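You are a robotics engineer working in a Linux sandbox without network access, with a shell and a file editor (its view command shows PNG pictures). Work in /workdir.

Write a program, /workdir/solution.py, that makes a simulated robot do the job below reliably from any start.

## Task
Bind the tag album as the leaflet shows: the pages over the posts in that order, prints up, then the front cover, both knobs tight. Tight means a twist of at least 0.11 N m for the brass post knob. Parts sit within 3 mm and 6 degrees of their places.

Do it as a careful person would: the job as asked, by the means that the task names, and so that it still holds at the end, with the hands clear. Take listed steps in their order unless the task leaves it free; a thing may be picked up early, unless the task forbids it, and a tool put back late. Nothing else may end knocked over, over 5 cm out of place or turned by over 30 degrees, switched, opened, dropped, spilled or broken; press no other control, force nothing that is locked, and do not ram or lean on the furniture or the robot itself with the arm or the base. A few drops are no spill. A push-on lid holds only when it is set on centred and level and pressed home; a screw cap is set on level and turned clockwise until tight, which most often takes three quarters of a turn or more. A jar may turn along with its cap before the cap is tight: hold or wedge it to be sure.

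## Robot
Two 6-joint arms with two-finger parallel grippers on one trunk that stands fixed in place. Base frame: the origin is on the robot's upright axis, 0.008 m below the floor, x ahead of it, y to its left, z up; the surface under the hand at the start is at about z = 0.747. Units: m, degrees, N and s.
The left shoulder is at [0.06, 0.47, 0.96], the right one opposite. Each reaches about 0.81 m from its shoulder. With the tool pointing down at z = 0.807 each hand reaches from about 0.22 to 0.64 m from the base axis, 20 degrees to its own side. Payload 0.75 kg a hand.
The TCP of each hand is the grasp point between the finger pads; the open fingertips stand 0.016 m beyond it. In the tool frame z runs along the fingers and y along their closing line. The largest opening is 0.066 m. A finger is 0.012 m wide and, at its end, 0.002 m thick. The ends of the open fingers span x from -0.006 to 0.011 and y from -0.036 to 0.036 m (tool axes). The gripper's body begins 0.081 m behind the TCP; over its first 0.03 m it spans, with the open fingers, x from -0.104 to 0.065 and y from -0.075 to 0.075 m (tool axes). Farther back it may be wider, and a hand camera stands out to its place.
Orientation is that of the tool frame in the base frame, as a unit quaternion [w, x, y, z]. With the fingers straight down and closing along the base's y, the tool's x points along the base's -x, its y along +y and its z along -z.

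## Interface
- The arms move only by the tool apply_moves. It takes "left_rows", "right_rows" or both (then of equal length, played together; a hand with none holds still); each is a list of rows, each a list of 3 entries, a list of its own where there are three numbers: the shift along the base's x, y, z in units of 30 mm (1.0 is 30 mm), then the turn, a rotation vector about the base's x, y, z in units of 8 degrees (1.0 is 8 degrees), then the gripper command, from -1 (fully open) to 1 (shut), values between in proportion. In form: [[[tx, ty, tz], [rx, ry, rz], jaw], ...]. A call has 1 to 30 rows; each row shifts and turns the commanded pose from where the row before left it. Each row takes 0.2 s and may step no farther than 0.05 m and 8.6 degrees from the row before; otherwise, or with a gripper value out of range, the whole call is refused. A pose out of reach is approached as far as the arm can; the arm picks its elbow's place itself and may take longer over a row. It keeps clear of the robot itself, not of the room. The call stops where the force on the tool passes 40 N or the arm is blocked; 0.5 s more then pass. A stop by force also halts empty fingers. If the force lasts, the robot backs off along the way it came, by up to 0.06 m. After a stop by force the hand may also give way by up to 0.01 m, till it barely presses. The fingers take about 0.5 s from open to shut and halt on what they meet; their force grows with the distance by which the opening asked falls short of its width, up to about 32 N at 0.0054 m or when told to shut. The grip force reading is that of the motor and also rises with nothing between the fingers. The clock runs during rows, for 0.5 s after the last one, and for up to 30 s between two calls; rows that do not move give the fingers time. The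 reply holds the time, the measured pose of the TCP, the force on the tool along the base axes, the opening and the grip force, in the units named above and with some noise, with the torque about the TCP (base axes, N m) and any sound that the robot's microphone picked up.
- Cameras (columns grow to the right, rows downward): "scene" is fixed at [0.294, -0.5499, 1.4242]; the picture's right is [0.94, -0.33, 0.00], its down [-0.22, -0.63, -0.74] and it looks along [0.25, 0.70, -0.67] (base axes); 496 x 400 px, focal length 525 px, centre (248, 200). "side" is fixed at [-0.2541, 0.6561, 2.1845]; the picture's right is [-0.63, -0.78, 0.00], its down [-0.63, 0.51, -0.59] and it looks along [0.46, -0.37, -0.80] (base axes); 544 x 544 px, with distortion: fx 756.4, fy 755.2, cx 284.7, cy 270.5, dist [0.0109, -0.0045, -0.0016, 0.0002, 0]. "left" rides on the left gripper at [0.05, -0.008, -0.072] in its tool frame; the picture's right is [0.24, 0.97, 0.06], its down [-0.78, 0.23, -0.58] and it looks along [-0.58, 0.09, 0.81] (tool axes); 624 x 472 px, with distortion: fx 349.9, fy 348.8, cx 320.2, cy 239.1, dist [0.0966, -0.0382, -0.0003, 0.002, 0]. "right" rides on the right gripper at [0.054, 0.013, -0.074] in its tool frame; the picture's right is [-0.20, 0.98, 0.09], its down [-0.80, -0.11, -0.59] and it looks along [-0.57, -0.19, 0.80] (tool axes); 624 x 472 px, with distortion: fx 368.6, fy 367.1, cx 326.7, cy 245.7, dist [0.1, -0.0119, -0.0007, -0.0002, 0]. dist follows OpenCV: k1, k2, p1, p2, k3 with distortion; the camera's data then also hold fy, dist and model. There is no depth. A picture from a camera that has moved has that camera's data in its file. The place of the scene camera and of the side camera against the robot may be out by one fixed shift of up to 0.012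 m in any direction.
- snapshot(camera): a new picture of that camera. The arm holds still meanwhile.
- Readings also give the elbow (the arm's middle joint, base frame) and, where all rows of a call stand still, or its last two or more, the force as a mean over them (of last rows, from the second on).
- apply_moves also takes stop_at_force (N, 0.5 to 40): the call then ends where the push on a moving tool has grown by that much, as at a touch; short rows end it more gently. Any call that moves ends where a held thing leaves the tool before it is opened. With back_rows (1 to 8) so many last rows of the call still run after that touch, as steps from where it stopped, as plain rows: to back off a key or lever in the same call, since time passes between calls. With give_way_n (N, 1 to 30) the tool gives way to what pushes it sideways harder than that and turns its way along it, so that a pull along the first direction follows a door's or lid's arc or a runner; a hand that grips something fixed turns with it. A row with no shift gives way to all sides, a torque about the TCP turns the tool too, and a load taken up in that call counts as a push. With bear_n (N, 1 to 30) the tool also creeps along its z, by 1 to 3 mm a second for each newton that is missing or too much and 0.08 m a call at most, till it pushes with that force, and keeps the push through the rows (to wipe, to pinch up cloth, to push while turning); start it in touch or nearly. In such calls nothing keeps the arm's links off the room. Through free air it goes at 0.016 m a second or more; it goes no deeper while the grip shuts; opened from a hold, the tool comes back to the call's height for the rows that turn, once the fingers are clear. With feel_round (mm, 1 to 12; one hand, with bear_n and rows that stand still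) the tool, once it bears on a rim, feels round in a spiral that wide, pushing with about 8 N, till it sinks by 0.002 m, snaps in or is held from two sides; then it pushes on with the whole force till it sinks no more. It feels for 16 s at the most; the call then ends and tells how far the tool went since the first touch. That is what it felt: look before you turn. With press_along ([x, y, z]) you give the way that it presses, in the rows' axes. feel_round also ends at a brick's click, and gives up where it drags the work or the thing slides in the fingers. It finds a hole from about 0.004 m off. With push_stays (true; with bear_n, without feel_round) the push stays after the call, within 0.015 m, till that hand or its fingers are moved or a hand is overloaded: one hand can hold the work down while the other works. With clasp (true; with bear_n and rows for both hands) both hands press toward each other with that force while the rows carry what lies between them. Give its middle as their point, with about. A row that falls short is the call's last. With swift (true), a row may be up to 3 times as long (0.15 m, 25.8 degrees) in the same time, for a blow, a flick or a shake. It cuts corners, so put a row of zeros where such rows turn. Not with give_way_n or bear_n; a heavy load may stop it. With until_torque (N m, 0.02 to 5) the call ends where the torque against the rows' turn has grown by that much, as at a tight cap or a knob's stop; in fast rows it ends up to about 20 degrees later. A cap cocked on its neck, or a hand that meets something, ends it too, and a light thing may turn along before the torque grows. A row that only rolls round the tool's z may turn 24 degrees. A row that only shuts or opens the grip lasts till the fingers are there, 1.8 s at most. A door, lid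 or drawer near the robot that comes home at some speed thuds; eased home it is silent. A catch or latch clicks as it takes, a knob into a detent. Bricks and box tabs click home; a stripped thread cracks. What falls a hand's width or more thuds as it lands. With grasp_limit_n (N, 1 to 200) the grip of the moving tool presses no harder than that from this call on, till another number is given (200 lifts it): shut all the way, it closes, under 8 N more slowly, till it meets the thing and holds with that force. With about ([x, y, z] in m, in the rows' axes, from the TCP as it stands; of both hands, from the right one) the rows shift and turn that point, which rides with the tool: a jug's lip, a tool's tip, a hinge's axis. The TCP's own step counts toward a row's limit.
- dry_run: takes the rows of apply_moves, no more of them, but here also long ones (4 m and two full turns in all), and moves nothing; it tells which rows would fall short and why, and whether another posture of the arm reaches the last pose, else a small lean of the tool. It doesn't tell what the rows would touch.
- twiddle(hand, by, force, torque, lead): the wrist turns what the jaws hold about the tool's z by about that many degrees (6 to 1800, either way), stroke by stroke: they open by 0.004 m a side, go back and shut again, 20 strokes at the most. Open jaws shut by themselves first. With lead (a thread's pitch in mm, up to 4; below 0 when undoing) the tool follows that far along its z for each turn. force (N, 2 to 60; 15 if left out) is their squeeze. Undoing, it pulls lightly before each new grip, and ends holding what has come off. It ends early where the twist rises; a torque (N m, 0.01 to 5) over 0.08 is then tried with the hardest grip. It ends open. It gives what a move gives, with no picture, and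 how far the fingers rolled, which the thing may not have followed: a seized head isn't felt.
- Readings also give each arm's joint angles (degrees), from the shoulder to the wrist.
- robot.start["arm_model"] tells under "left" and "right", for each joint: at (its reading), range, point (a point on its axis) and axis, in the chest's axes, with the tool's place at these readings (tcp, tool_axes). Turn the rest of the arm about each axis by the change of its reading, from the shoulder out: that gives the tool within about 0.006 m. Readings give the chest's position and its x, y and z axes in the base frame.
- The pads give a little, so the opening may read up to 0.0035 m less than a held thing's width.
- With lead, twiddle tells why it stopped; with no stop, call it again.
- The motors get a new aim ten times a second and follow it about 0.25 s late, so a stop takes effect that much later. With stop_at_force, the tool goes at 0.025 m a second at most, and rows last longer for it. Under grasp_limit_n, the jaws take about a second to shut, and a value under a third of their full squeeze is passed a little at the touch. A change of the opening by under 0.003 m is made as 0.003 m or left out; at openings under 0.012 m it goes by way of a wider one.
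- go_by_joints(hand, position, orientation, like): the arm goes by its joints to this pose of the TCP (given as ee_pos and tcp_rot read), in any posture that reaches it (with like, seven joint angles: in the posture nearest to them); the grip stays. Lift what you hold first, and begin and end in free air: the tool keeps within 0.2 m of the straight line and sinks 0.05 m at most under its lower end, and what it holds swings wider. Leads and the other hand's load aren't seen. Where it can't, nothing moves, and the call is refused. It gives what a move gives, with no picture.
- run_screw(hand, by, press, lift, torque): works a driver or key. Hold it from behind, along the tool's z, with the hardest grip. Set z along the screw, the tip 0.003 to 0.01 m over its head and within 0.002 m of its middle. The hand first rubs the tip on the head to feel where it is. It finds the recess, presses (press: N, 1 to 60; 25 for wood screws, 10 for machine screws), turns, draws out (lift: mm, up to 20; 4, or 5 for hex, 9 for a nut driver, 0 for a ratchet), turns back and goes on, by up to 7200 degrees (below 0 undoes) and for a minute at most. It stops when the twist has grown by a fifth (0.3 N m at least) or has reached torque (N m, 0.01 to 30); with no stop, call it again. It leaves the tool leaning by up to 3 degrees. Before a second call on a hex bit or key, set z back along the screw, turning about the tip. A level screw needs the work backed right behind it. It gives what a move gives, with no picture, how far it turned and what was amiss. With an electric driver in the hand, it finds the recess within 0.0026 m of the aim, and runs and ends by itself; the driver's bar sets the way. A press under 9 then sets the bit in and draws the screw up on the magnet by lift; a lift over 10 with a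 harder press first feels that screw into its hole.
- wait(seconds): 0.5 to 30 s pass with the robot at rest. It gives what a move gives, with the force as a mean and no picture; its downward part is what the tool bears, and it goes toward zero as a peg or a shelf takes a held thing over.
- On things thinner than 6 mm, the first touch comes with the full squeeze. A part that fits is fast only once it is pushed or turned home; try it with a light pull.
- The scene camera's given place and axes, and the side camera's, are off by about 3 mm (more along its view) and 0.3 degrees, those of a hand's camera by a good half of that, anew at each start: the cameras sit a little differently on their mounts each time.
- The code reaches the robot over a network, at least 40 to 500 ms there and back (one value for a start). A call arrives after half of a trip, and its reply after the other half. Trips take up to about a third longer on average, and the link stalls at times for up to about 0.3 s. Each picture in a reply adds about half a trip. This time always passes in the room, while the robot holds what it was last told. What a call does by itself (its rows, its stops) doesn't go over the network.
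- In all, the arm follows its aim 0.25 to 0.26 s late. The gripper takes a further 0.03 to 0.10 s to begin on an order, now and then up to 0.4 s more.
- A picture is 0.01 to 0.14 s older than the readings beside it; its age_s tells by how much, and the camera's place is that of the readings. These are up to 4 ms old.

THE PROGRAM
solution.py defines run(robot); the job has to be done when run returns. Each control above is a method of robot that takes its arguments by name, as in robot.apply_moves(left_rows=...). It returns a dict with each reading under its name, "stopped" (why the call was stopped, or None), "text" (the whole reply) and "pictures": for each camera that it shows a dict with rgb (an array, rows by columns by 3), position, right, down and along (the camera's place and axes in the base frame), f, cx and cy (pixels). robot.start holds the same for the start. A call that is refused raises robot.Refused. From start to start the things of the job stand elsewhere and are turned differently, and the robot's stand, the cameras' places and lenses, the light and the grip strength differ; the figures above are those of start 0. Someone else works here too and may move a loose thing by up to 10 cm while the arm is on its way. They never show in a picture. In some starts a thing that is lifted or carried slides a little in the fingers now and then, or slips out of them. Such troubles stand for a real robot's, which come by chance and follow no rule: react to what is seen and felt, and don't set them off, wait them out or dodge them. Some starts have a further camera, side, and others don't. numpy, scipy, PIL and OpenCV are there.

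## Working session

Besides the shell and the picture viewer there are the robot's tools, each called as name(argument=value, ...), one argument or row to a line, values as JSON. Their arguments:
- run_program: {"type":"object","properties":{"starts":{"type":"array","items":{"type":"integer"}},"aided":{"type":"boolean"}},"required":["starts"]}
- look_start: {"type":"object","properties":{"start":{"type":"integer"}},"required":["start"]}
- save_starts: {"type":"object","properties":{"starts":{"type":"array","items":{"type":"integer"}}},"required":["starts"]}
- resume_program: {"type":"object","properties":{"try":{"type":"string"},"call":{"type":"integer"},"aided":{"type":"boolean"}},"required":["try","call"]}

Start 0 reads:
clock: 0.0
left_ee_pos: [0.4079, 0.2467, 1.0038]
left_tcp_rot: [-0.005, 0.001, 1.0, 0.004]
left_wrist_force: [0.2, 0.3, -0.1]
left_ft_torque: [-0.05, -0.02, 0.02]
left_grip_width: 0.066
left_gripper_force: 0.1
left_joint angles: [32.7, 11.6, 0.0, 85.8, 0.0, 83.4, 32.6]
left_elbow: [0.1601, 0.4059, 1.2421]
right_ee_pos: [0.3333, -0.1191, 1.0261]
right_tcp_rot: [-0.004, 0.0, 1.0, -0.004]
right_wrist_force: [-0.7, -1.4, -0.2]
right_ft_torque: [0.06, 0.0, 0.01]
right_grip_width: 0.066
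right_gripper_force: 0.0
right_joint angles: [52.0, 17.6, 0.0, 72.8, 0.1, 90.3, 52.0]
right_elbow: [0.1511, -0.3539, 1.228]
chest position: [0.0, 0.0, 0.96]
chest axes: [[1.0, 0.0, 0.0], [0.0, 1.0, 0.0], [0.0, 0.0, 1.0]]
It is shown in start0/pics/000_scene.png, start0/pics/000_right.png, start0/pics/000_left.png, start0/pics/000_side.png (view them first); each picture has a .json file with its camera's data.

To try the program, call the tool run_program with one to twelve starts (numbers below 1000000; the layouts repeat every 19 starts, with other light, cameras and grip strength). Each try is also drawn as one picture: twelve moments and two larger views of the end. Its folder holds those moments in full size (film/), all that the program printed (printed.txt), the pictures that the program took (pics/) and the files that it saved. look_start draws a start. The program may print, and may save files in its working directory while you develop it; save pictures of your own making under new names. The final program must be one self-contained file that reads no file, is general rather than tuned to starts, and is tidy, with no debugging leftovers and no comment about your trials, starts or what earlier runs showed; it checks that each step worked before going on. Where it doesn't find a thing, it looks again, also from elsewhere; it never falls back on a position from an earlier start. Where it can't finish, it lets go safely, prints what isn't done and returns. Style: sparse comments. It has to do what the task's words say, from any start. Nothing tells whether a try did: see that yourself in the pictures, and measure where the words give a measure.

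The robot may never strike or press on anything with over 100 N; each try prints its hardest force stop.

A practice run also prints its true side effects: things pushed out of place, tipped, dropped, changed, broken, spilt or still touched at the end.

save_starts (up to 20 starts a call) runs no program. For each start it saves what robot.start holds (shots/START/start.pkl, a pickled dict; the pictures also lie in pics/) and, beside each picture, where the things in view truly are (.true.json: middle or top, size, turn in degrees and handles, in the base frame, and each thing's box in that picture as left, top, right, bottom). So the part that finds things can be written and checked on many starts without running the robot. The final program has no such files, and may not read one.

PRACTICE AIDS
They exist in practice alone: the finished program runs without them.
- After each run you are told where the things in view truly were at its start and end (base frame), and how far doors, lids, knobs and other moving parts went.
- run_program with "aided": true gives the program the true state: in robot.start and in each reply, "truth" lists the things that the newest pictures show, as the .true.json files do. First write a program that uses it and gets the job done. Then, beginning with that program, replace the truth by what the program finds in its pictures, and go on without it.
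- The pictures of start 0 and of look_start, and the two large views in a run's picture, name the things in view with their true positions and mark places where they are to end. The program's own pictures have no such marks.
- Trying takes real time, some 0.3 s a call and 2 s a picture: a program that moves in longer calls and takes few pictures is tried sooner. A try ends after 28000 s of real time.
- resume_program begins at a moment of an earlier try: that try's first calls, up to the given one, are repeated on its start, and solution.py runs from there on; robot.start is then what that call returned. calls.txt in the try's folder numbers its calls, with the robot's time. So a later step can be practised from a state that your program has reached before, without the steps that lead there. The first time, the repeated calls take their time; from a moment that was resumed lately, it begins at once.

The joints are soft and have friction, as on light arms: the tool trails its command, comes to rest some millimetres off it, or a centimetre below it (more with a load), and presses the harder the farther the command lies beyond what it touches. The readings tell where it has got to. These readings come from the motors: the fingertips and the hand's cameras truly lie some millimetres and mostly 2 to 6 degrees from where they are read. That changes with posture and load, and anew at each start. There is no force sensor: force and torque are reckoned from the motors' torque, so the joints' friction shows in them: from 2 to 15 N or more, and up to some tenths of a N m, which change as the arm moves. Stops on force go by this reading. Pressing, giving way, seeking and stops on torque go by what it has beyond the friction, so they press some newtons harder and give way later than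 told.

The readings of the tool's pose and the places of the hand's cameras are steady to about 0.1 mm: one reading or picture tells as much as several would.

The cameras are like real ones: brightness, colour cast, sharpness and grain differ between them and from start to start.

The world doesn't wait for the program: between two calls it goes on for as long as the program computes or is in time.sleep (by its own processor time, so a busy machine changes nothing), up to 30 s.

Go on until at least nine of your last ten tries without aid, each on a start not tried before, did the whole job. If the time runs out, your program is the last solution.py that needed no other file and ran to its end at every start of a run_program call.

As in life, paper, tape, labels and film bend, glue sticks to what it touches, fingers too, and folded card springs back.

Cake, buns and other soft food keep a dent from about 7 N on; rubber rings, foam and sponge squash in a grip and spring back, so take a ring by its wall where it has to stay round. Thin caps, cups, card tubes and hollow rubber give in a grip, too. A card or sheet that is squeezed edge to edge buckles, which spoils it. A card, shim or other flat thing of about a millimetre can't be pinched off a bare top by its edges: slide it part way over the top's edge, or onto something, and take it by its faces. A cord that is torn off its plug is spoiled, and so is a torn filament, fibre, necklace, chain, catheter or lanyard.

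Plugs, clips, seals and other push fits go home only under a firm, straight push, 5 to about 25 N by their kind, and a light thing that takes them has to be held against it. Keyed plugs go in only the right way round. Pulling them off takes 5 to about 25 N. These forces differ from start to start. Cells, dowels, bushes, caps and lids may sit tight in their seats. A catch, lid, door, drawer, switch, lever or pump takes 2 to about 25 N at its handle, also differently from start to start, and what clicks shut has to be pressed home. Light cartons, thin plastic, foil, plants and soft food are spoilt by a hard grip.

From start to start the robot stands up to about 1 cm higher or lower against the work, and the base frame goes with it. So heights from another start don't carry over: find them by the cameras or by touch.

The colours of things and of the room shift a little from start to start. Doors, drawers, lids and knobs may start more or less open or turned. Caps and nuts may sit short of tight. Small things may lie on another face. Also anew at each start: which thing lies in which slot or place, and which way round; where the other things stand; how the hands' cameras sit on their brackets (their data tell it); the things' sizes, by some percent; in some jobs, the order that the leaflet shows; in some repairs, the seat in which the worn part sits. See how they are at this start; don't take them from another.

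```bash
cd /workdir; ls -laR . | head -50; cat start0/pics/*.json; nproc; free -g; python3 -V; pip list 2>/dev/null
```

```text
.:
total 16
drwxr-xr-x  4 agent agent 4096 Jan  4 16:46 .
drwxr-xr-x 22 root  root  4096 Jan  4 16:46 ..
drwxr-xr-x  2 agent agent 4096 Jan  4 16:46 pics
drwxr-xr-x  3 agent agent 4096 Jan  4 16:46 start0

./pics:
total 8
drwxr-xr-x 2 agent agent 4096 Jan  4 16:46 .
drwxr-xr-x 4 agent agent 4096 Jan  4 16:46 ..

./start0:
total 12
drwxr-xr-x 3 agent agent 4096 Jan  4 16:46 .
drwxr-xr-x 4 agent agent 4096 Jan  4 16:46 ..
drwxr-xr-x 2 agent agent 4096 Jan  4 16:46 pics

./start0/pics:
total 1524
drwxr-xr-x 2 agent agent   4096 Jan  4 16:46 .
drwxr-xr-x 3 agent agent   4096 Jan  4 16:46 ..
-rw-r--r-- 1 agent agent    277 Jan  1  1970 000_left.json
-rw-r--r-- 1 agent agent 352837 Jan  1  1970 000_left.png
-rw-r--r-- 1 agent agent    278 Jan  1  1970 000_right.json
-rw-r--r-- 1 agent agent 377982 Jan  1  1970 000_right.png
-rw-r--r-- 1 agent agent    197 Jan  1  1970 000_scene.json
-rw-r--r-- 1 agent agent 335358 Jan  1  1970 000_scene.png
-rw-r--r-- 1 agent agent    279 Jan  1  1970 000_side.json
-rw-r--r-- 1 agent agent 459431 Jan  1  1970 000_side.png
{"position": [0.3589, 0.2372, 1.0772], "right": [-0.2441, 0.9683, -0.0532], "down": [0.7862, 0.2297, 0.5736], "along": [0.5677, 0.0982, -0.8173], "f": 349.9, "cx": 320.2, "cy": 239.1, "fy": 348.8, "dist": [0.0966, -0.0382, -0.0003, 0.002, 0], "model": "radial", "age_s": 0.067}{"position": [0.2801, -0.1051, 1.1002], "right": [0.1995, 0.9746, -0.1023], "down": [0.8035, -0.1029, 0.5864], "along": [0.5609, -0.1992, -0.8036], "f": 368.6, "cx": 326.7, "cy": 245.7, "fy": 367.1, "dist": [0.1, -0.0119, -0.0007, -0.0002, 0], "model": "radial", "age_s": 0.087}{"position": [0.294, -0.5499, 1.4242], "right": [0.9438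, -0.3306, 0.0], "down": [-0.2208, -0.6304, -0.7442], "along": [0.246, 0.7024, -0.6679], "f": 525.2, "cx": 248.0, "cy": 200.0, "age_s": 0.069}{"position": [-0.2541, 0.6561, 2.1845], "right": [-0.6284, -0.7779, 0.0], "down": [-0.6259, 0.5057, -0.5938], "along": [0.4619, -0.3731, -0.8046], "f": 756.4, "cx": 284.7, "cy": 270.5, "fy": 755.2, "dist": [0.0109, -0.0045, -0.0016, 0.0002, 0], "model": "radial", "age_s": 0.083}2
               total        used        free      shared  buff/cache   available
Mem:               3           0           3           0           0           3
Swap:              0           0           0
Python 3.13.15
```

View /workdir/start0/pics/000_scene.png

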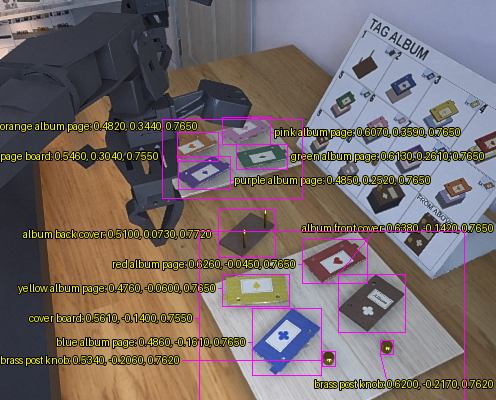

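View /workdir/start0/pics/000_right.png

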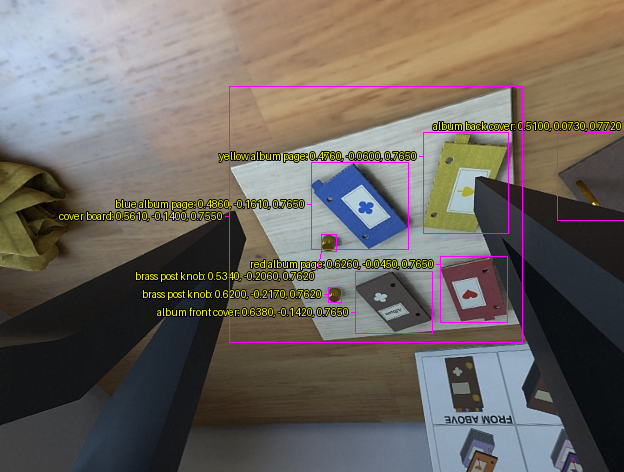

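View /workdir/start0/pics/000_left.png

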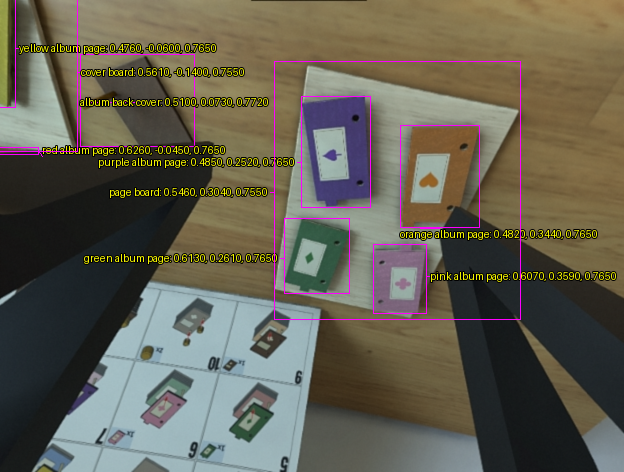

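View /workdir/start0/pics/000_side.png

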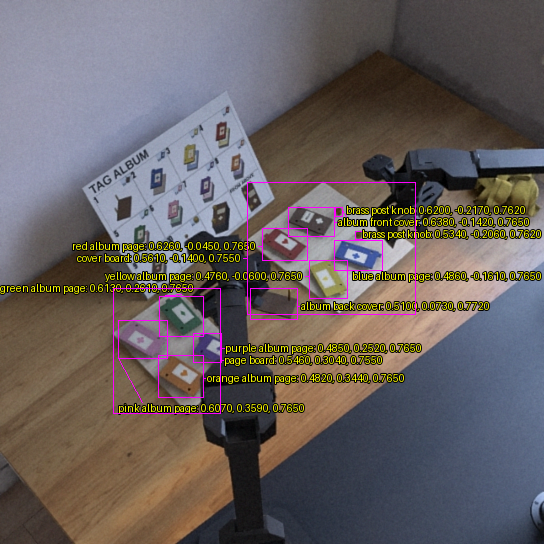

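save_starts(
  starts=[0,1,2,3,4,5,6,7,8,9,10,11,12,13,14,15,16,17,18,19],
)

```text
shots/0: start.pkl, pics/000_scene.true.json, pics/000_right.true.json, pics/000_left.true.json, pics/000_side.true.json
shots/1: start.pkl, pics/000_scene.true.json, pics/000_right.true.json, pics/000_left.true.json, pics/000_side.true.json
shots/2: start.pkl, pics/000_scene.true.json, pics/000_right.true.json, pics/000_left.true.json, pics/000_side.true.json
shots/3: start.pkl, pics/000_scene.true.json, pics/000_right.true.json, pics/000_left.true.json, pics/000_side.true.json
shots/4: start.pkl, pics/000_scene.true.json, pics/000_right.true.json, pics/000_left.true.json, pics/000_side.true.json
shots/5: start.pkl, pics/000_scene.true.json, pics/000_right.true.json, pics/000_left.true.json, pics/000_side.true.json
shots/6: start.pkl, pics/000_scene.true.json, pics/000_right.true.json, pics/000_left.true.json, pics/000_side.true.json
shots/7: start.pkl, pics/000_scene.true.json, pics/000_right.true.json, pics/000_left.true.json, pics/000_side.true.json
shots/8: start.pkl, pics/000_scene.true.json, pics/000_right.true.json, pics/000_left.true.json, pics/000_side.true.json
shots/9: start.pkl, pics/000_scene.true.json, pics/000_right.true.json, pics/000_left.true.json, pics/000_side.true.json
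shots/10: start.pkl, pics/000_scene.true.json, pics/000_right.true.json, pics/000_left.true.json, pics/000_side.true.json
shots/11: start.pkl, pics/000_scene.true.json, pics/000_right.true.json, pics/000_left.true.json, pics/000_side.true.json
shots/12: start.pkl, pics/000_scene.true.json, pics/000_right.true.json, pics/000_left.true.json, pics/000_side.true.json
shots/13: start.pkl, pics/000_scene.true.json, pics/000_right.true.json, pics/000_left.true.json, pics/000_side.true.json
shots/14: start.pkl, pics/000_scene.true.json, pics/000_right.true.json, pics/000_left.true.json, pics/000_side.true.json
shots/15: start.pkl, pics/000_scene.true.json, pics/000_right.true.json, pics/000_left.true.json, pics/000_side.true.json
shots/16: start.pkl, pics/000_scene.true.json, pics/000_right.true.json, pics/000_left.true.json, pics/000_side.true.json
shots/17: start.pkl, pics/000_scene.true.json, pics/000_right.true.json, pics/000_left.true.json, pics/000_side.true.json
shots/18: start.pkl, pics/000_scene.true.json, pics/000_right.true.json, pics/000_left.true.json, pics/000_side.true.json
shots/19: start.pkl, pics/000_scene.true.json, pics/000_right.true.json, pics/000_left.true.json, pics/000_side.true.json
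```

```bash
cd /workdir; ls -R shots/0 shots/1; cat shots/0/pics/000_scene.true.json; python3 -c "
import pickle,pprint
d=pickle.load(open('shots/0/start.pkl','rb'))
for k,v in d.items():
    if k=='pictures':
        for c,p in v.items(): print(c,{a:(b.shape if a=='rgb' else b) for a,b in p.items()})
    else: print(k,repr(v))
import cv2,scipy,numpy,PIL
print(cv2.__version__,scipy.__version__,numpy.__version__,PIL.__version__)
"; python3 -c "import matplotlib"; python3 -c "import torch"; python3 -c "import sklearn"; which gcc cc
```

```text
shots/0:
pics
start.pkl

shots/0/pics:
000_left.json
000_left.png
000_left.true.json
000_right.json
000_right.png
000_right.true.json
000_scene.json
000_scene.png
000_scene.true.json
000_side.json
000_side.png
000_side.true.json

shots/1:
pics
start.pkl

shots/1/pics:
000_left.json
000_left.png
000_left.true.json
000_right.json
000_right.png
000_right.true.json
000_scene.json
000_scene.png
000_scene.true.json
000_side.json
000_side.png
000_side.true.json
{"time_s": 0.0, "things": [{"name": "album back cover", "centre": [0.51, 0.073, 0.772], "size": [0.055, 0.096, 0.048], "yaw": 124.0, "tilt": 0, "foot_top_z": [0.747, 0.796], "box": [218, 209, 275, 257]}, {"name": "blue album page", "centre": [0.486, -0.161, 0.765], "size": [0.053, 0.102, 0.004], "yaw": 119.0, "tilt": 0, "foot_top_z": [0.763, 0.767], "box": [252, 308, 321, 375]}, {"name": "yellow album page", "centre": [0.476, -0.06, 0.765], "size": [0.053, 0.102, 0.004], "yaw": 75.0, "tilt": 0, "foot_top_z": [0.763, 0.767], "box": [222, 274, 289, 306]}, {"name": "red album page", "centre": [0.626, -0.045, 0.765], "size": [0.053, 0.102, 0.004], "yaw": -77.0, "tilt": 0, "foot_top_z": [0.763, 0.767], "box": [302, 239, 367, 283]}, {"name": "green album page", "centre": [0.613, 0.261, 0.765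], "size": [0.053, 0.102, 0.004], "yaw": -90.0, "tilt": 0, "foot_top_z": [0.763, 0.767], "box": [236, 144, 287, 169]}, {"name": "pink album page", "centre": [0.607, 0.359, 0.765], "size": [0.053, 0.102, 0.004], "yaw": 109.0, "tilt": 0, "foot_top_z": [0.763, 0.767], "box": [222, 117, 270, 144]}, {"name": "purple album page", "centre": [0.485, 0.252, 0.765], "size": [0.053, 0.102, 0.004], "yaw": -67.0, "tilt": 0, "foot_top_z": [0.763, 0.767], "box": [178, 156, 230, 189]}, {"name": "orange album page", "centre": [0.482, 0.344, 0.765], "size": [0.053, 0.102, 0.004], "yaw": -73.0, "tilt": 0, "foot_top_z": [0.763, 0.767], "box": [177, 132, 218, 161]}, {"name": "album front cover", "centre": [0.638, -0.142, 0.765], "size": [0.055, 0.096, 0.005], "yaw": -65.0, "tilt": 0, "foot_top_z": [0.763, 0.768], "box": [338, 274, 405, 332]}, {"name": "brass post knob", "centre": [0.62, -0.217, 0.762], "size": [0.017, 0.017, 0.014], "yaw": -108.0, "tilt": 0, "foot_top_z": [0.755, 0.769], "box": [380, 340, 393, 354]}, {"name": "brass post knob", "centre": [0.534, -0.206, 0.762], "size": [0.017, 0.017, 0.014], "yaw": 126.0, "tilt": 0, "foot_top_z": [0.755, 0.769], "box": [322, 351, 335, 366]}, {"name": "page board", "centre": [0.546, 0.304, 0.755], "size": [0.178, 0.263, 0.015], "yaw": -86.0, "tilt": 0, "foot_top_z": [0.747, 0.763], "box": [162, 119, 302, 198]}, {"name": "cover board", "centre": [0.561, -0.14, 0.755], "size": [0.271, 0.301, 0.015], "yaw": -83.0, "tilt": 0, "foot_top_z": [0.748, 0.763], "box": [199, 231, 464, 400]}]}stopped None
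text 'clock: 0.0\nleft_ee_pos: [0.4079, 0.2467, 1.0038]\nleft_tcp_rot: [-0.005, 0.001, 1.0, 0.004]\nleft_wrist_force: [0.2, 0.3, -0.1]\nleft_ft_torque: [-0.05, -0.02, 0.02]\nleft_grip_width: 0.066\nleft_gripper_force: 0.1\nleft_joint angles: [32.7, 11.6, 0.0, 85.8, 0.0, 83.4, 32.6]\nleft_elbow: [0.1601, 0.4059, 1.2421]\nright_ee_pos: [0.3333, -0.1191, 1.0261]\nright_tcp_rot: [-0.004, 0.0, 1.0, -0.004]\nright_wrist_force: [-0.7, -1.4, -0.2]\nright_ft_torque: [0.06, 0.0, 0.01]\nright_grip_width: 0.066\nright_gripper_force: 0.0\nright_joint angles: [52.0, 17.6, 0.0, 72.8, 0.1, 90.3, 52.0]\nright_elbow: [0.1511, -0.3539, 1.228]\nchest position: [0.0, 0.0, 0.96]\nchest axes: [[1.0, 0.0, 0.0], [0.0, 1.0, 0.0], [0.0, 0.0, 1.0]]'
clock 0.0
left_ee_pos [0.4079, 0.2467, 1.0038]
left_tcp_rot [-0.005, 0.001, 1.0, 0.004]
left_wrist_force [0.2, 0.3, -0.1]
left_ft_torque [-0.05, -0.02, 0.02]
left_grip_width 0.066
left_gripper_force 0.1
left_joint angles [32.7, 11.6, 0.0, 85.8, 0.0, 83.4, 32.6]
left_elbow [0.1601, 0.4059, 1.2421]
right_ee_pos [0.3333, -0.1191, 1.0261]
right_tcp_rot [-0.004, 0.0, 1.0, -0.004]
right_wrist_force [-0.7, -1.4, -0.2]
right_ft_torque [0.06, 0.0, 0.01]
right_grip_width 0.066
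right_gripper_force 0.0
right_joint angles [52.0, 17.6, 0.0, 72.8, 0.1, 90.3, 52.0]
right_elbow [0.1511, -0.3539, 1.228]
chest position [0.0, 0.0, 0.96]
chest axes [[1.0, 0.0, 0.0], [0.0, 1.0, 0.0], [0.0, 0.0, 1.0]]
scene {'position': array([ 0.294 , -0.5499,  1.4242]), 'right': array([ 0.9438, -0.3306,  0.    ]), 'down': array([-0.2208, -0.6304, -0.7442]), 'along': array([ 0.246 ,  0.7024, -0.6679]), 'f': 525.2, 'cx': 248.0, 'cy': 200.0, 'age_s': 0.069, 'rgb': (400, 496, 3)}
right {'position': array([ 0.2801, -0.1051,  1.1002]), 'right': array([ 0.1995,  0.9746, -0.1023]), 'down': array([ 0.8035, -0.1029,  0.5864]), 'along': array([ 0.5609, -0.1992, -0.8036]), 'f': 368.6, 'cx': 326.7, 'cy': 245.7, 'fy': 367.1, 'dist': array([ 0.1   , -0.0119, -0.0007, -0.0002,  0.    ]), 'model': 'radial', 'age_s': 0.087, 'rgb': (472, 624, 3)}
left {'position': array([0.3589, 0.2372, 1.0772]), 'right': array([-0.2441,  0.9683, -0.0532]), 'down': array([0.7862, 0.2297, 0.5736]), 'along': array([ 0.5677,  0.0982, -0.8173]), 'f': 349.9, 'cx': 320.2, 'cy': 239.1, 'fy': 348.8, 'dist': array([ 0.0966, -0.0382, -0.0003,  0.002 ,  0.    ]), 'model': 'radial', 'age_s': 0.067, 'rgb': (472, 624, 3)}
side {'position': array([-0.2541,  0.6561,  2.1845]), 'right': array([-0.6284, -0.7779,  0.    ]), 'down': array([-0.6259,  0.5057, -0.5938]), 'along': array([ 0.4619, -0.3731, -0.8046]), 'f': 756.4, 'cx': 284.7, 'cy': 270.5, 'fy': 755.2, 'dist': array([ 0.0109, -0.0045, -0.0016,  0.0002,  0.    ]), 'model': 'radial', 'age_s': 0.083, 'rgb': (544, 544, 3)}
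arm_model {'left': {'at': [32.72, 11.58, 0.0, 85.79, 0.01, 83.41, 32.59], 'range': [[-175.0, 175.0], [-104.0, 70.0], [0.0, 0.0], [2.0, 178.0], [-175.0, 175.0], [-105.0, 126.0], [-175.0, 175.0]], 'point': [[0.06, 0.47, -0.0481], [0.06, 0.47, 0.0], [0.06, 0.47, 0.0], [0.1598, 0.4059, 0.2819], [0.3266, 0.2987, 0.2563], [0.4101, 0.2451, 0.2434], [0.4088, 0.2458, 0.1387]], 'axis': [[0.0, 0.0, -1.0], [0.5405, 0.8413, 0.0], [0.0, 0.0, 0.0], [0.5405, 0.8413, 0.0], [-0.8344, 0.5361, 0.1284], [0.5405, 0.8413, -0.0002], [0.0117, -0.0073, 0.9999]], 'slides': [False, False, False, False, False, False, False], 'tcp': [0.4078, 0.2465, 0.0437], 'tool_axes': [[-0.9999, 0.0014, 0.0109], [0.0015, 1.0, 0.0072], [-0.0109, 0.0073, -0.9999]]}, 'right': {'at': [52.03, 17.59, 0.0, 72.84, 0.15, 90.31, 52.03], 'range': [[-175.0, 175.0], [-104.0, 70.0], [0.0, 0.0], [2.0, 178.0], [-175.0, 175.0], [-105.0, 126.0], [-175.0, 175.0]], 'point': [[0.06, -0.47, -0.048], [0.06, -0.47, 0.0], [0.06, -0.47, 0.0], [0.1507, -0.3538, 0.268], [0.2737, -0.1961, 0.2665], [0.3353, -0.1173, 0.2657], [0.3342, -0.1182, 0.161]], 'axis': [[0.0, 0.0, 1.0], [-0.7884, 0.6152, 0.0], [0.0, 0.0, 0.0], [-0.7884, 0.6152, 0.0], [0.6152, 0.7883, -0.0075], [-0.7884, 0.6152, 0.0026], [-0.0099, -0.0085, -0.9999]], 'slides': [False, False, False, False, False, False, False], 'tcp': [0.3333, -0.119, 0.066], 'tool_axes': [[-1.0, 0.0008, 0.0091], [0.0007, 1.0, -0.0085], [-0.0091, -0.0085, -0.9999]]}}
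4.12.0 1.16.1 2.3.5 12.3.0Traceback (most recent call last):
  File "<string>", line 1, in <module>
    import matplotlib
ModuleNotFoundError: No module named 'matplotlib'
Traceback (most recent call last):
  File "<string>", line 1, in <module>
    import torch
ModuleNotFoundError: No module named 'torch'
Traceback (most recent call last):
  File "<string>", line 1, in <module>
    import sklearn
ModuleNotFoundError: No module named 'sklearn'
which: no gcc in (/usr/local/sbin:/usr/local/bin:/usr/sbin:/usr/bin:/sbin:/bin)
which: no cc in (/usr/local/sbin:/usr/local/bin:/usr/sbin:/usr/bin:/sbin:/bin)
```

```bash
cd /workdir; mkdir -p dev v; cat > dev/ov.py <<'E'
import pickle,json,glob,numpy as np,cv2
for s in range(20):
    d=pickle.load(open(f'shots/{s}/start.pkl','rb'))
    T={}
    for f in glob.glob(f'shots/{s}/pics/*.true.json'):
        for t in json.load(open(f))['things']:
            T[(t['name'],tuple(t['centre']))]=t
    print('---',s,list(d['pictures']),d['left_ee_pos'],d['right_ee_pos'], d['pictures']['scene']['position'], [p['rgb'].shape[:2] for p in d['pictures'].values()])
    for k in sorted(T):
        t=T[k]; print('  ',t['name'].replace('album ','').ljust(18),t['centre'],t['size'],t['yaw'],t['tilt'],t['foot_top_z'], {a:b for a,b in t.items() if a not in('name','centre','size','yaw','tilt','foot_top_z','box')} or '')
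E
python3 dev/ov.py
```

```text
--- 0 ['scene', 'right', 'left', 'side'] [0.4079, 0.2467, 1.0038] [0.3333, -0.1191, 1.0261] [ 0.294  -0.5499  1.4242] [(400, 496), (472, 624), (472, 624), (544, 544)]
   back cover         [0.51, 0.073, 0.772] [0.055, 0.096, 0.048] 124.0 0 [0.747, 0.796] 
   front cover        [0.638, -0.142, 0.765] [0.055, 0.096, 0.005] -65.0 0 [0.763, 0.768] 
   blue page          [0.486, -0.161, 0.765] [0.053, 0.102, 0.004] 119.0 0 [0.763, 0.767] 
   brass post knob    [0.534, -0.206, 0.762] [0.017, 0.017, 0.014] 126.0 0 [0.755, 0.769] 
   brass post knob    [0.62, -0.217, 0.762] [0.017, 0.017, 0.014] -108.0 0 [0.755, 0.769] 
   cover board        [0.561, -0.14, 0.755] [0.271, 0.301, 0.015] -83.0 0 [0.748, 0.763] 
   green page         [0.613, 0.261, 0.765] [0.053, 0.102, 0.004] -90.0 0 [0.763, 0.767] 
   orange page        [0.482, 0.344, 0.765] [0.053, 0.102, 0.004] -73.0 0 [0.763, 0.767] 
   page board         [0.546, 0.304, 0.755] [0.178, 0.263, 0.015] -86.0 0 [0.747, 0.763] 
   pink page          [0.607, 0.359, 0.765] [0.053, 0.102, 0.004] 109.0 0 [0.763, 0.767] 
   purple page        [0.485, 0.252, 0.765] [0.053, 0.102, 0.004] -67.0 0 [0.763, 0.767] 
   red page           [0.626, -0.045, 0.765] [0.053, 0.102, 0.004] -77.0 0 [0.763, 0.767] 
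   yellow page        [0.476, -0.06, 0.765] [0.053, 0.102, 0.004] 75.0 0 [0.763, 0.767] 
--- 1 ['scene', 'right', 'left', 'side'] [0.3331, 0.1211, 0.9874] [0.3037, -0.7416, 1.0618] [0.5353 0.6547 1.4085] [(400, 496), (472, 624), (472, 624), (544, 544)]
   back cover         [0.516, -0.005, 0.762] [0.054, 0.095, 0.048] 48.0 0 [0.739, 0.786] 
   front cover        [0.578, 0.243, 0.756] [0.054, 0.095, 0.005] -102.0 0 [0.754, 0.758] 
   blue page          [0.584, 0.138, 0.756] [0.052, 0.1, 0.004] 76.0 0 [0.754, 0.758] 
   brass post knob    [0.527, -0.363, 0.754] [0.016, 0.016, 0.014] -145.0 0 [0.747, 0.761] 
   brass post knob    [0.627, -0.325, 0.754] [0.016, 0.016, 0.014] -12.0 0 [0.747, 0.761] 
   green page         [0.442, 0.231, 0.756] [0.052, 0.1, 0.004] -90.0 0 [0.754, 0.758] 
   orange page        [0.449, 0.125, 0.756] [0.052, 0.1, 0.004] 86.0 0 [0.754, 0.758] 
   page board         [0.512, 0.186, 0.746] [0.198, 0.288, 0.015] -87.0 0 [0.739, 0.754] 
   pink page          [0.478, -0.282, 0.758] [0.052, 0.1, 0.004] -77.0 0 [0.756, 0.76] 
   purple page        [0.478, -0.18, 0.758] [0.052, 0.1, 0.004] 71.0 0 [0.756, 0.76] 
   red page           [0.618, -0.17, 0.758] [0.052, 0.1, 0.004] -81.0 0 [0.756, 0.76] 
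   yellow page        [0.63, -0.261, 0.758] [0.052, 0.1, 0.004] 76.0 0 [0.756, 0.76] Traceback (most recent call last):
  File "/workdir/dev/ov.py", line 10, in <module>
    t=T[k]; print('  ',t['name'].replace('album ','').ljust(18),t['centre'],t['size'],t['yaw'],t['tilt'],t['foot_top_z'], {a:b for a,b in t.items() if a not in('name','centre','size','yaw','tilt','foot_top_z','box')} or '')
                                                                            ~^^^^^^^^
KeyError: 'size'
```

```bash
cd /workdir; cat > dev/mont.py <<'E'
import pickle,json,glob,numpy as np,cv2
for cam in ['scene','left','right']:
  for part in range(2):
    ims=[]
    for s in range(part*9,part*9+9):
        d=pickle.load(open(f'shots/{s}/start.pkl','rb'))
        im=cv2.resize(d['pictures'][cam]['rgb'][:,:,::-1],(620,480),interpolation=cv2.INTER_CUBIC).copy()
        cv2.putText(im,str(s),(5,25),0,0.9,(0,255,255),2)
        ims.append(im)
    cv2.imwrite(f'v/{cam}{part}.png',np.vstack([np.hstack(ims[i:i+3]) for i in range(0,9,3)]))
E
python3 dev/mont.py
```

```text
(no output)
```

View /workdir/v/scene0.png

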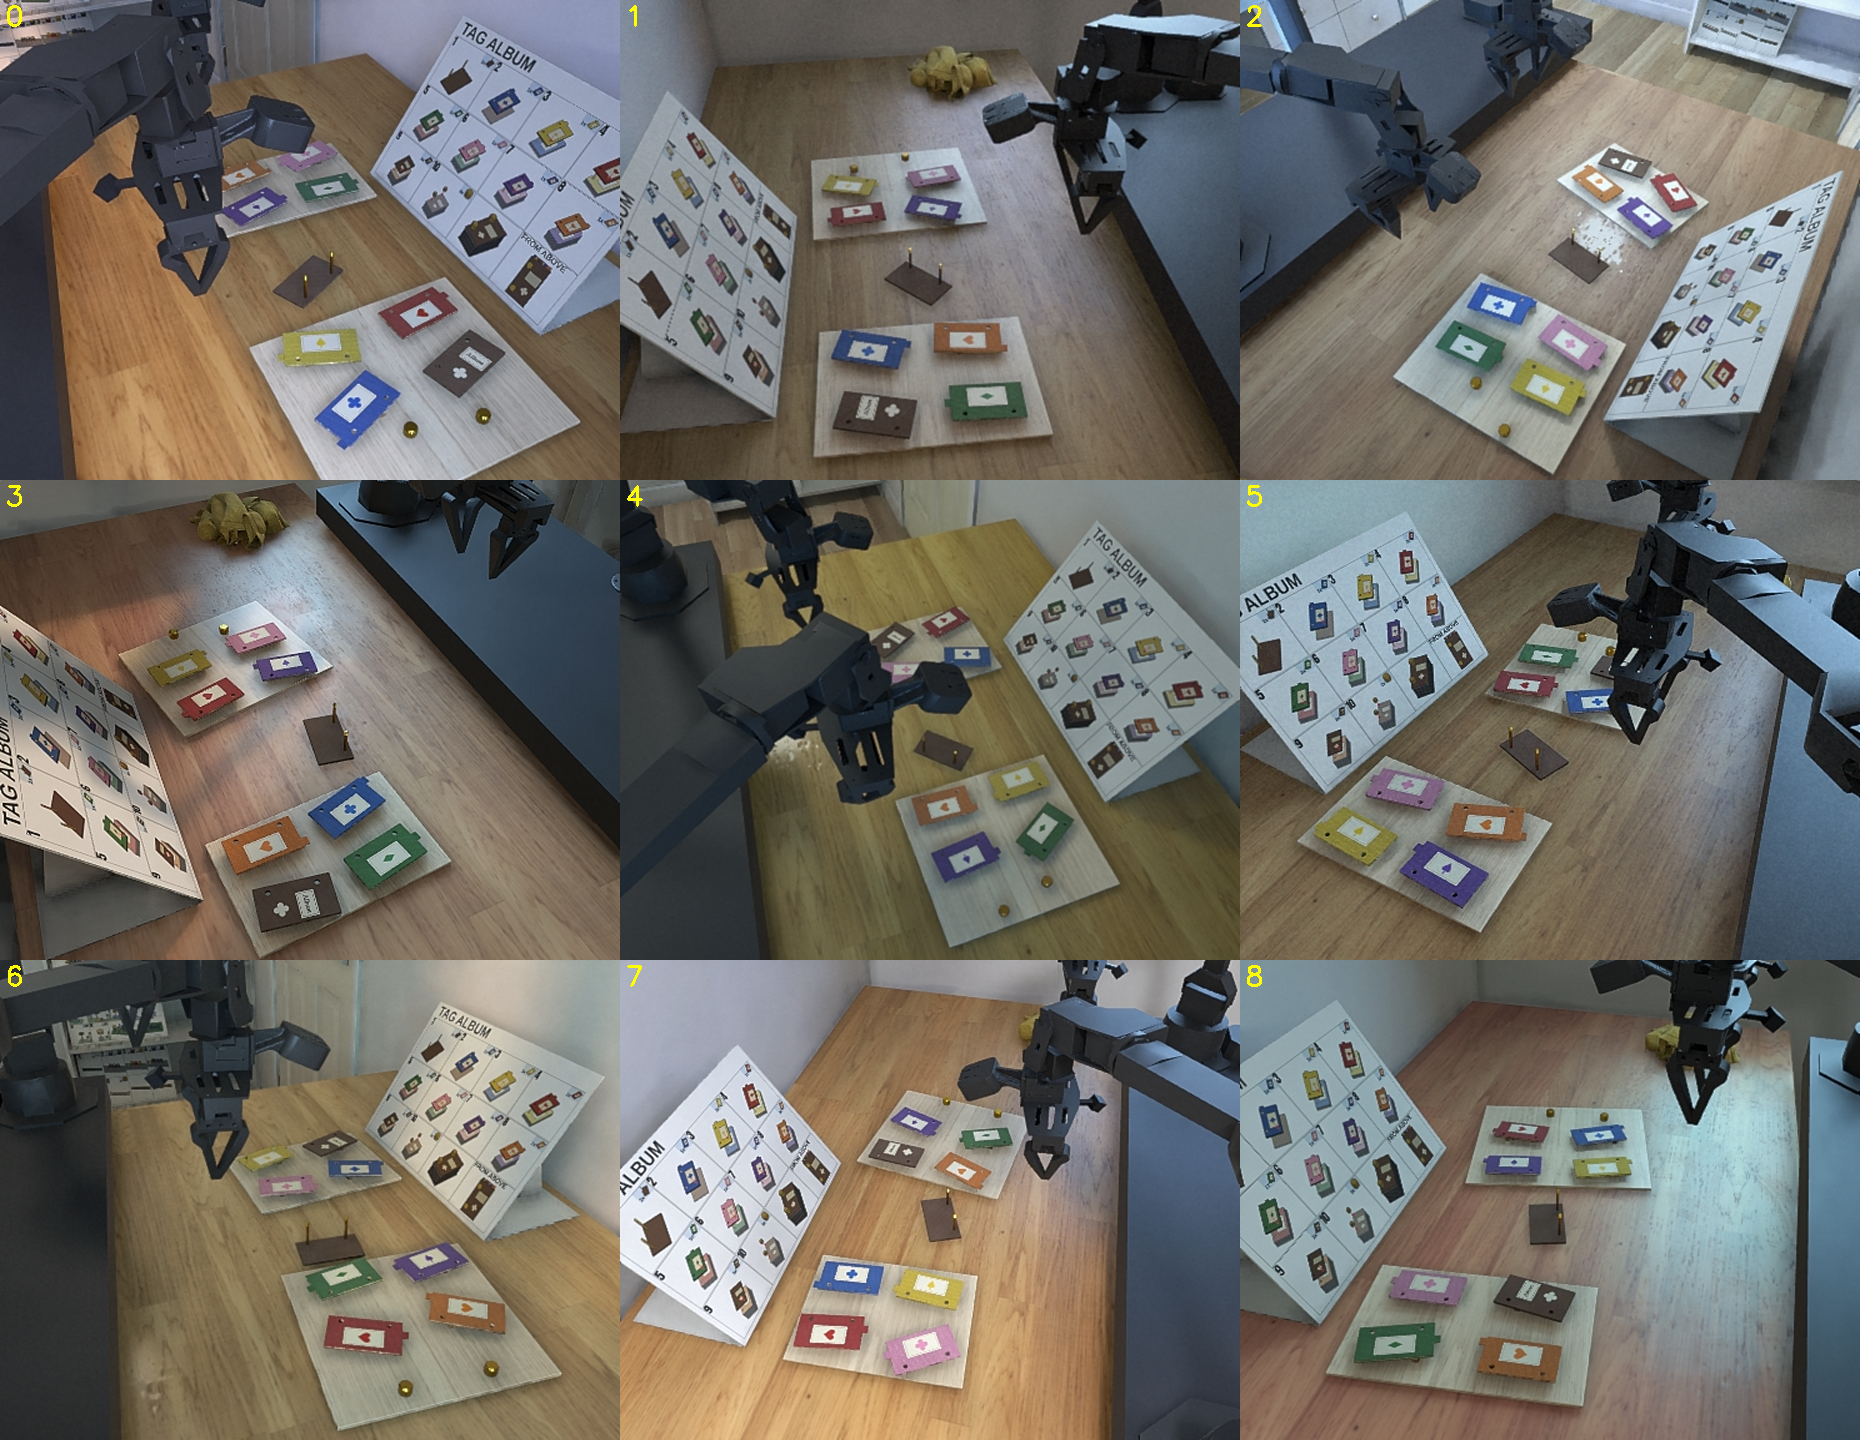

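```bash
cd /workdir; cat > dev/ov.py <<'E'
import pickle,json,glob,numpy as np,cv2
for s in range(20):
    d=pickle.load(open(f'shots/{s}/start.pkl','rb'))
    T={}
    for f in glob.glob(f'shots/{s}/pics/*.true.json'):
        for t in json.load(open(f))['things']:
            T[(t['name'],tuple(t.get('centre',[0])))]=t
    print('---',s,len(d['pictures']),d['left_ee_pos'],d['right_ee_pos'], d['pictures']['scene']['position'], [round(p['f']) for p in d['pictures'].values()])
    o=[]
    for k in sorted(T):
        t=T[k]
        n=t['name'].replace('album ','').replace(' page','').replace('brass post ','')
        if 'size' not in t: o.append(str(t)); continue
        o.append(f"{n}({t['centre'][0]*1000:.0f},{t['centre'][1]*1000:.0f},{t['yaw']:.0f})"+(f"{t['size']}{t['foot_top_z']}" if n in('back cover',) else '')+(f"z{t['foot_top_z'][0]*1000:.0f}" if 'board' not in n and 'back' not in n else ''))
    print('  ',' '.join(o))
E
python3 dev/ov.py
```

```text
--- 0 4 [0.4079, 0.2467, 1.0038] [0.3333, -0.1191, 1.0261] [ 0.294  -0.5499  1.4242] [525, 369, 350, 756]
   back cover(510,73,124)[0.055, 0.096, 0.048][0.747, 0.796] front cover(638,-142,-65)z763 blue(486,-161,119)z763 knob(534,-206,126)z755 knob(620,-217,-108)z755 cover board(561,-140,-83) green(613,261,-90)z763 orange(482,344,-73)z763 page board(546,304,-86) pink(607,359,109)z763 purple(485,252,-67)z763 red(626,-45,-77)z763 yellow(476,-60,75)z763
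--- 1 4 [0.3331, 0.1211, 0.9874] [0.3037, -0.7416, 1.0618] [0.5353 0.6547 1.4085] [475, 377, 355, 734]
   back cover(516,-5,48)[0.054, 0.095, 0.048][0.739, 0.786] front cover(578,243,-102)z754 blue(584,138,76)z754 knob(527,-363,-145)z747 knob(627,-325,-12)z747 green(442,231,-90)z754 orange(449,125,86)z754 page board(512,186,-87) pink(478,-282,-77)z756 purple(478,-180,71)z756 red(618,-170,-81)z756 yellow(630,-261,76)z756 {'name': 'yellow t-shirt', 'centre': [0.41, -0.741, 0.766], 'corners': [[0.289, -0.703, 0.746], [0.414, -0.84, 0.776], [0.508, -0.81, 0.751], [0.415, -0.629, 0.75]], 'top_z': 0.812, 'own_corners': [[0.474, -0.753, 0.74], [0.438, -0.668, 0.74], [0.405, -0.644, 0.74], [0.461, -0.818, 0.74]], 'lies_open': 0.2, 'neck': [0.309, -0.729, 0.74]}
--- 2 4 [0.351, 0.0466, 1.0103] [0.3989, -0.2828, 0.9919] [ 0.8139 -0.5677  1.5258] [408, 331, 336, 764]
   back cover(542,-65,-100)[0.059, 0.103, 0.052][0.741, 0.793] front cover(491,213,-84)z757 blue(488,-230,-77)z757 knob(542,-370,97)z749 knob(623,-406,138)z749 cover board(562,-304,-87) green(498,-323,-83)z757 orange(470,123,73)z757 page board(539,152,-104) pink(633,-227,-94)z757 purple(596,90,71)z757 red(613,188,53)z757 yellow(641,-314,-83)z757
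--- 3 4 [0.2669, 0.1146, 1.0725] [0.4195, -0.7632, 0.9842] [0.7074 0.6334 1.4718] [479, 350, 326, 490]
   back cover(441,69,-8)[0.057, 0.1, 0.05][0.747, 0.797] front cover(595,320,82)z763 blue(472,212,109)z763 knob(512,-256,-61)z755 knob(603,-279,-172)z755 green(459,303,103)z763 orange(601,226,93)z763 page board(529,265,-85) pink(470,-204,-83)z763 purple(447,-108,-97)z763 red(593,-76,-73)z763 yellow(613,-176,102)z763 {'name': 'yellow t-shirt', 'centre': [0.363, -0.642, 0.775], 'corners': [[0.245, -0.598, 0.754], [0.362, -0.742, 0.785], [0.456, -0.717, 0.76], [0.374, -0.531, 0.758]], 'top_z': 0.82, 'own_corners': [[0.426, -0.658, 0.749], [0.395, -0.572, 0.749], [0.363, -0.546, 0.748], [0.41, -0.723, 0.748]], 'lies_open': 0.2, 'neck': [0.262, -0.625, 0.749]}
--- 4 4 [0.3401, 0.0995, 1.0215] [0.353, -0.2246, 1.0549] [ 0.3385 -0.5246  1.5627] [426, 346, 368, 513]
   back cover(515,-41,46)[0.055, 0.095, 0.048][0.74, 0.788] front cover(493,251,-56)z755 blue(625,159,74)z755 knob(509,-349,-73)z747 knob(587,-326,51)z747 cover board(550,-239,-87) green(616,-250,123)z755 orange(480,-156,-91)z755 page board(552,207,-85) pink(496,153,75)z755 purple(486,-252,-82)z755 red(617,269,111)z755 yellow(612,-149,94)z755
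--- 5 4 [0.335, 0.1134, 0.9959] [0.3737, -0.1881, 1.0143] [0.2602 0.5954 1.4265] [471, 380, 319, 520]
   back cover(522,2,-117)[0.059, 0.103, 0.052][0.747, 0.799] front cover(450,-243,-95)z764 blue(463,-147,118)z764 knob(492,-303,113)z756 knob(558,-330,30)z756 cover board(522,-229,-91) green(591,-240,99)z764 orange(520,163,106)z762 page board(597,205,-96) pink(664,152,-84)z762 purple(540,259,-99)z762 red(596,-143,101)z764 yellow(681,250,-99)z762
--- 6 4 [0.26, 0.1296, 1.0789] [0.3236, -0.1437, 1.0215] [ 0.2695 -0.6994  1.3392] [476, 395, 363, 654]
   back cover(492,-25,-92)[0.056, 0.098, 0.049][0.744, 0.794] front cover(591,281,-65)z761 blue(607,174,-105)z761 knob(492,-313,-162)z753 knob(602,-315,-149)z753 cover board(544,-205,-90) green(481,-114,100)z761 orange(615,-222,59)z761 page board(532,215,-81) pink(473,151,-98)z761 purple(615,-115,101)z761 red(477,-226,-114)z761 yellow(459,262,-68)z761
--- 7 4 [0.3283, 0.1329, 0.9953] [0.3217, -0.1482, 1.0579] [0.3529 0.6654 1.4847] [417, 396, 393, 606]
   back cover(483,78,24)[0.058, 0.101, 0.051][0.732, 0.783] front cover(609,-62,-94)z747 blue(595,252,-83)z747 knob(433,-245,88)z740 knob(552,-262,-125)z740 cover board(521,-143,-97) green(444,-152,-69)z747 orange(465,-45,68)z747 page board(517,299,-85) pink(448,348,-58)z747 purple(594,-169,71)z747 red(584,352,101)z747 yellow(464,240,-91)z747
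--- 8 4 [0.3326, 0.1211, 1.0532] [0.326, -0.1383, 1.0236] [0.3054 0.6794 1.3567] [496, 343, 378, 610]
   back cover(526,23,21)[0.053, 0.092, 0.046][0.739, 0.785] front cover(488,186,-93)z754 blue(509,-226,121)z754 knob(520,-294,-142)z747 knob(620,-278,-54)z747 cover board(572,-192,-75) green(616,304,114)z754 orange(475,283,-81)z754 page board(549,249,-80) pink(628,212,-82)z754 purple(624,-87,-74)z754 red(648,-192,-85)z754 yellow(477,-129,114)z754
--- 9 4 [0.2779, 0.0853, 1.0549] [0.325, -0.1398, 1.0136] [0.1875 0.637  1.4669] [482, 336, 331, 523]
   back cover(509,129,-103)[0.056, 0.097, 0.049][0.746, 0.795] front cover(464,-200,-106)z762 blue(440,246,-110)z762 knob(466,-275,106)z754 knob(607,-260,-91)z754 cover board(533,-179,-87) green(602,-190,115)z762 orange(461,-91,91)z762 page board(514,287,-95) pink(451,336,84)z762 purple(594,335,-96)z762 red(588,229,94)z762 yellow(595,-88,-77)z762
--- 10 4 [0.3424, 0.091, 1.0222] [0.343, -0.2399, 1.0801] [ 0.251  -0.6421  1.3326] [535, 315, 331, 742]
   back cover(506,14,-92)[0.06, 0.105, 0.053][0.742, 0.795] front cover(474,-206,102)z758 blue(579,164,-101)z759 knob(509,-263,-148)z750 knob(589,-262,-148)z750 cover board(549,-182,-82) green(626,-183,-101)z758 orange(431,200,104)z759 page board(515,234,-105) pink(608,-93,68)z758 purple(470,-117,-97)z758 red(460,298,91)z759 yellow(599,263,56)z759
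--- 11 4 [0.3748, 0.185, 0.992] [0.3178, -0.7257, 1.0123] [0.2044 0.3143 1.7498] [515, 345, 352, 734]
   back cover(535,45,-94)[0.055, 0.096, 0.048][0.746, 0.794] front cover(620,211,-88)z761 blue(460,279,83)z761 knob(491,-300,-121)z754 knob(573,-292,162)z754 green(493,-209,-126)z763 orange(634,-126,-84)z763 page board(540,241,-80) pink(484,180,101)z761 purple(615,-231,-112)z763 red(501,-119,68)z763 yellow(604,304,99)z761 {'name': 'yellow t-shirt', 'centre': [0.409, -0.678, 0.774], 'corners': [[0.29, -0.637, 0.753], [0.411, -0.777, 0.784], [0.505, -0.75, 0.759], [0.418, -0.566, 0.757]], 'top_z': 0.819, 'own_corners': [[0.473, -0.692, 0.748], [0.439, -0.606, 0.748], [0.407, -0.581, 0.747], [0.458, -0.757, 0.747]], 'lies_open': 0.2, 'neck': [0.308, -0.663, 0.748]}
--- 12 4 [0.3673, 0.6652, 1.0476] [0.4309, -0.2734, 0.9974] [0.1868 0.7021 1.7185] [550, 323, 332, 660]
   back cover(547,-44,-130)[0.052, 0.091, 0.046][0.735, 0.781] front cover(484,-247,-74)z752 blue(481,-345,-94)z752 knob(526,-401,128)z743 knob(613,-438,-23)z743 cover board(552,-329,-89) green(480,99,-91)z750 orange(628,-345,78)z752 pink(630,83,79)z750 purple(628,-238,67)z752 red(641,179,69)z750 yellow(492,194,68)z750
--- 13 4 [0.379, 0.1777, 0.9901] [0.3299, -0.1292, 1.0572] [ 0.3191 -0.5663  1.4555] [522, 368, 409, 496]
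   back cover(509,32,-10)[0.056, 0.098, 0.049][0.749, 0.798] front cover(473,-185,85)z764 blue(519,209,-58)z766 knob(486,-257,124)z757 knob(598,-268,-170)z757 cover board(541,-176,-95) green(631,326,-90)z766 orange(481,-92,85)z764 page board(576,264,-82) pink(645,222,107)z766 purple(506,309,-42)z766 red(614,-202,-71)z764 yellow(626,-108,90)z764
--- 14 4 [0.3668, 0.2006, 0.9993] [0.2754, -0.0906, 1.0662] [ 0.5764 -0.5868  1.4321] [454, 355, 325, 727]
   back cover(480,92,95)[0.056, 0.097, 0.049][0.737, 0.786] front cover(588,-59,101)z753 blue(596,339,102)z754 knob(505,-273,73)z745 knob(585,-260,-171)z745 cover board(527,-153,-81) green(461,318,-71)z754 orange(475,214,114)z754 page board(531,275,-80) pink(456,-185,-74)z753 purple(443,-85,78)z753 red(607,-160,-69)z753 yellow(611,239,99)z754
--- 15 4 [0.3445, 0.0853, 1.0214] [0.4114, -0.1904, 0.9725] [0.3884 0.596  1.4589] [421, 363, 357, 581]
   back cover(474,16,-167)[0.059, 0.104, 0.052][0.735, 0.788] front cover(667,217,-100)z751 blue(609,-188,-97)z753 knob(459,-334,-110)z744 knob(539,-368,176)z744 cover board(531,-258,-99) green(483,-167,79)z753 leaflet(813,-64,-95)z735 orange(464,-262,-110)z753 page board(582,183,-102) pink(637,123,73)z751 purple(595,-287,-90)z753 red(510,150,86)z751 yellow(526,250,-63)z751
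--- 16 4 [0.2799, 0.0746, 1.0474] [0.2911, -0.7512, 1.0278] [0.2747 0.5986 1.4877] [398, 396, 414, 727]
   back cover(514,-48,-38)[0.059, 0.104, 0.052][0.744, 0.796] front cover(478,236,-70)z759 blue(660,-184,85)z761 knob(510,-319,35)z752 knob(631,-333,-175)z752 green(489,140,87)z759 orange(658,-276,104)z761 page board(552,198,-84) pink(625,253,-59)z759 purple(520,-178,-83)z761 red(639,159,-78)z759 yellow(510,-264,-81)z761 {'name': 'yellow t-shirt', 'centre': [0.413, -0.724, 0.772], 'corners': [[0.294, -0.683, 0.751], [0.413, -0.824, 0.782], [0.508, -0.798, 0.757], [0.422, -0.613, 0.755]], 'top_z': 0.817, 'own_corners': [[0.476, -0.739, 0.746], [0.443, -0.654, 0.746], [0.412, -0.628, 0.745], [0.461, -0.804, 0.745]], 'lies_open': 0.2, 'neck': [0.312, -0.709, 0.746]}
--- 17 4 [0.3381, 0.1067, 1.042] [0.3142, -0.1626, 1.0682] [ 0.1522 -0.6475  1.4614] [526, 376, 383, 657]
   back cover(461,-40,-50)[0.056, 0.098, 0.049][0.74, 0.789] front cover(645,151,-102)z757 blue(632,-208,-78)z755 knob(541,-378,-92)z747 knob(626,-400,-44)z747 cover board(563,-297,-87) green(501,198,-107)z757 orange(494,-319,-62)z755 page board(556,130,-108) pink(614,63,55)z757 purple(472,104,-96)z757 red(628,-311,113)z755 yellow(499,-218,60)z755
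--- 18 4 [0.2778, 0.0836, 1.0527] [0.3188, -0.1548, 1.0197] [ 0.3622 -0.5725  1.4924] [548, 325, 380, 611]
   back cover(471,68,57)[0.06, 0.104, 0.052][0.733, 0.785] front cover(650,-166,-79)z750 blue(627,283,-104)z750 knob(599,-268,54)z741 knob(647,-283,-105)z741 cover board(575,-181,-71) green(603,186,71)z750 orange(468,220,-84)z750 page board(545,252,-102) pink(517,-221,-66)z750 purple(483,-122,94)z750 red(493,311,73)z750 yellow(615,-67,-56)z750
--- 19 4 [0.3183, 0.1554, 1.0528] [0.3435, -0.7003, 1.0693] [ 0.1701 -0.7982  1.6593] [378, 343, 342, 639]
   back cover(510,73,124)[0.055, 0.096, 0.048][0.747, 0.796] front cover(638,-142,-65)z763 blue(486,-161,119)z763 knob(534,-206,126)z755 knob(620,-217,-108)z755 green(613,261,-90)z763 orange(482,344,-73)z763 page board(546,304,-86) pink(607,359,109)z763 purple(485,252,-67)z763 red(626,-45,-77)z763 yellow(476,-60,75)z763 {'name': 'yellow t-shirt', 'centre': [0.431, -0.614, 0.775], 'corners': [[0.31, -0.577, 0.755], [0.436, -0.713, 0.785], [0.529, -0.682, 0.76], [0.436, -0.502, 0.759]], 'top_z': 0.821, 'own_corners': [[0.495, -0.625, 0.749], [0.458, -0.541, 0.749], [0.426, -0.517, 0.749], [0.483, -0.691, 0.749]], 'lies_open': 0.2, 'neck': [0.33, -0.602, 0.749]}
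```

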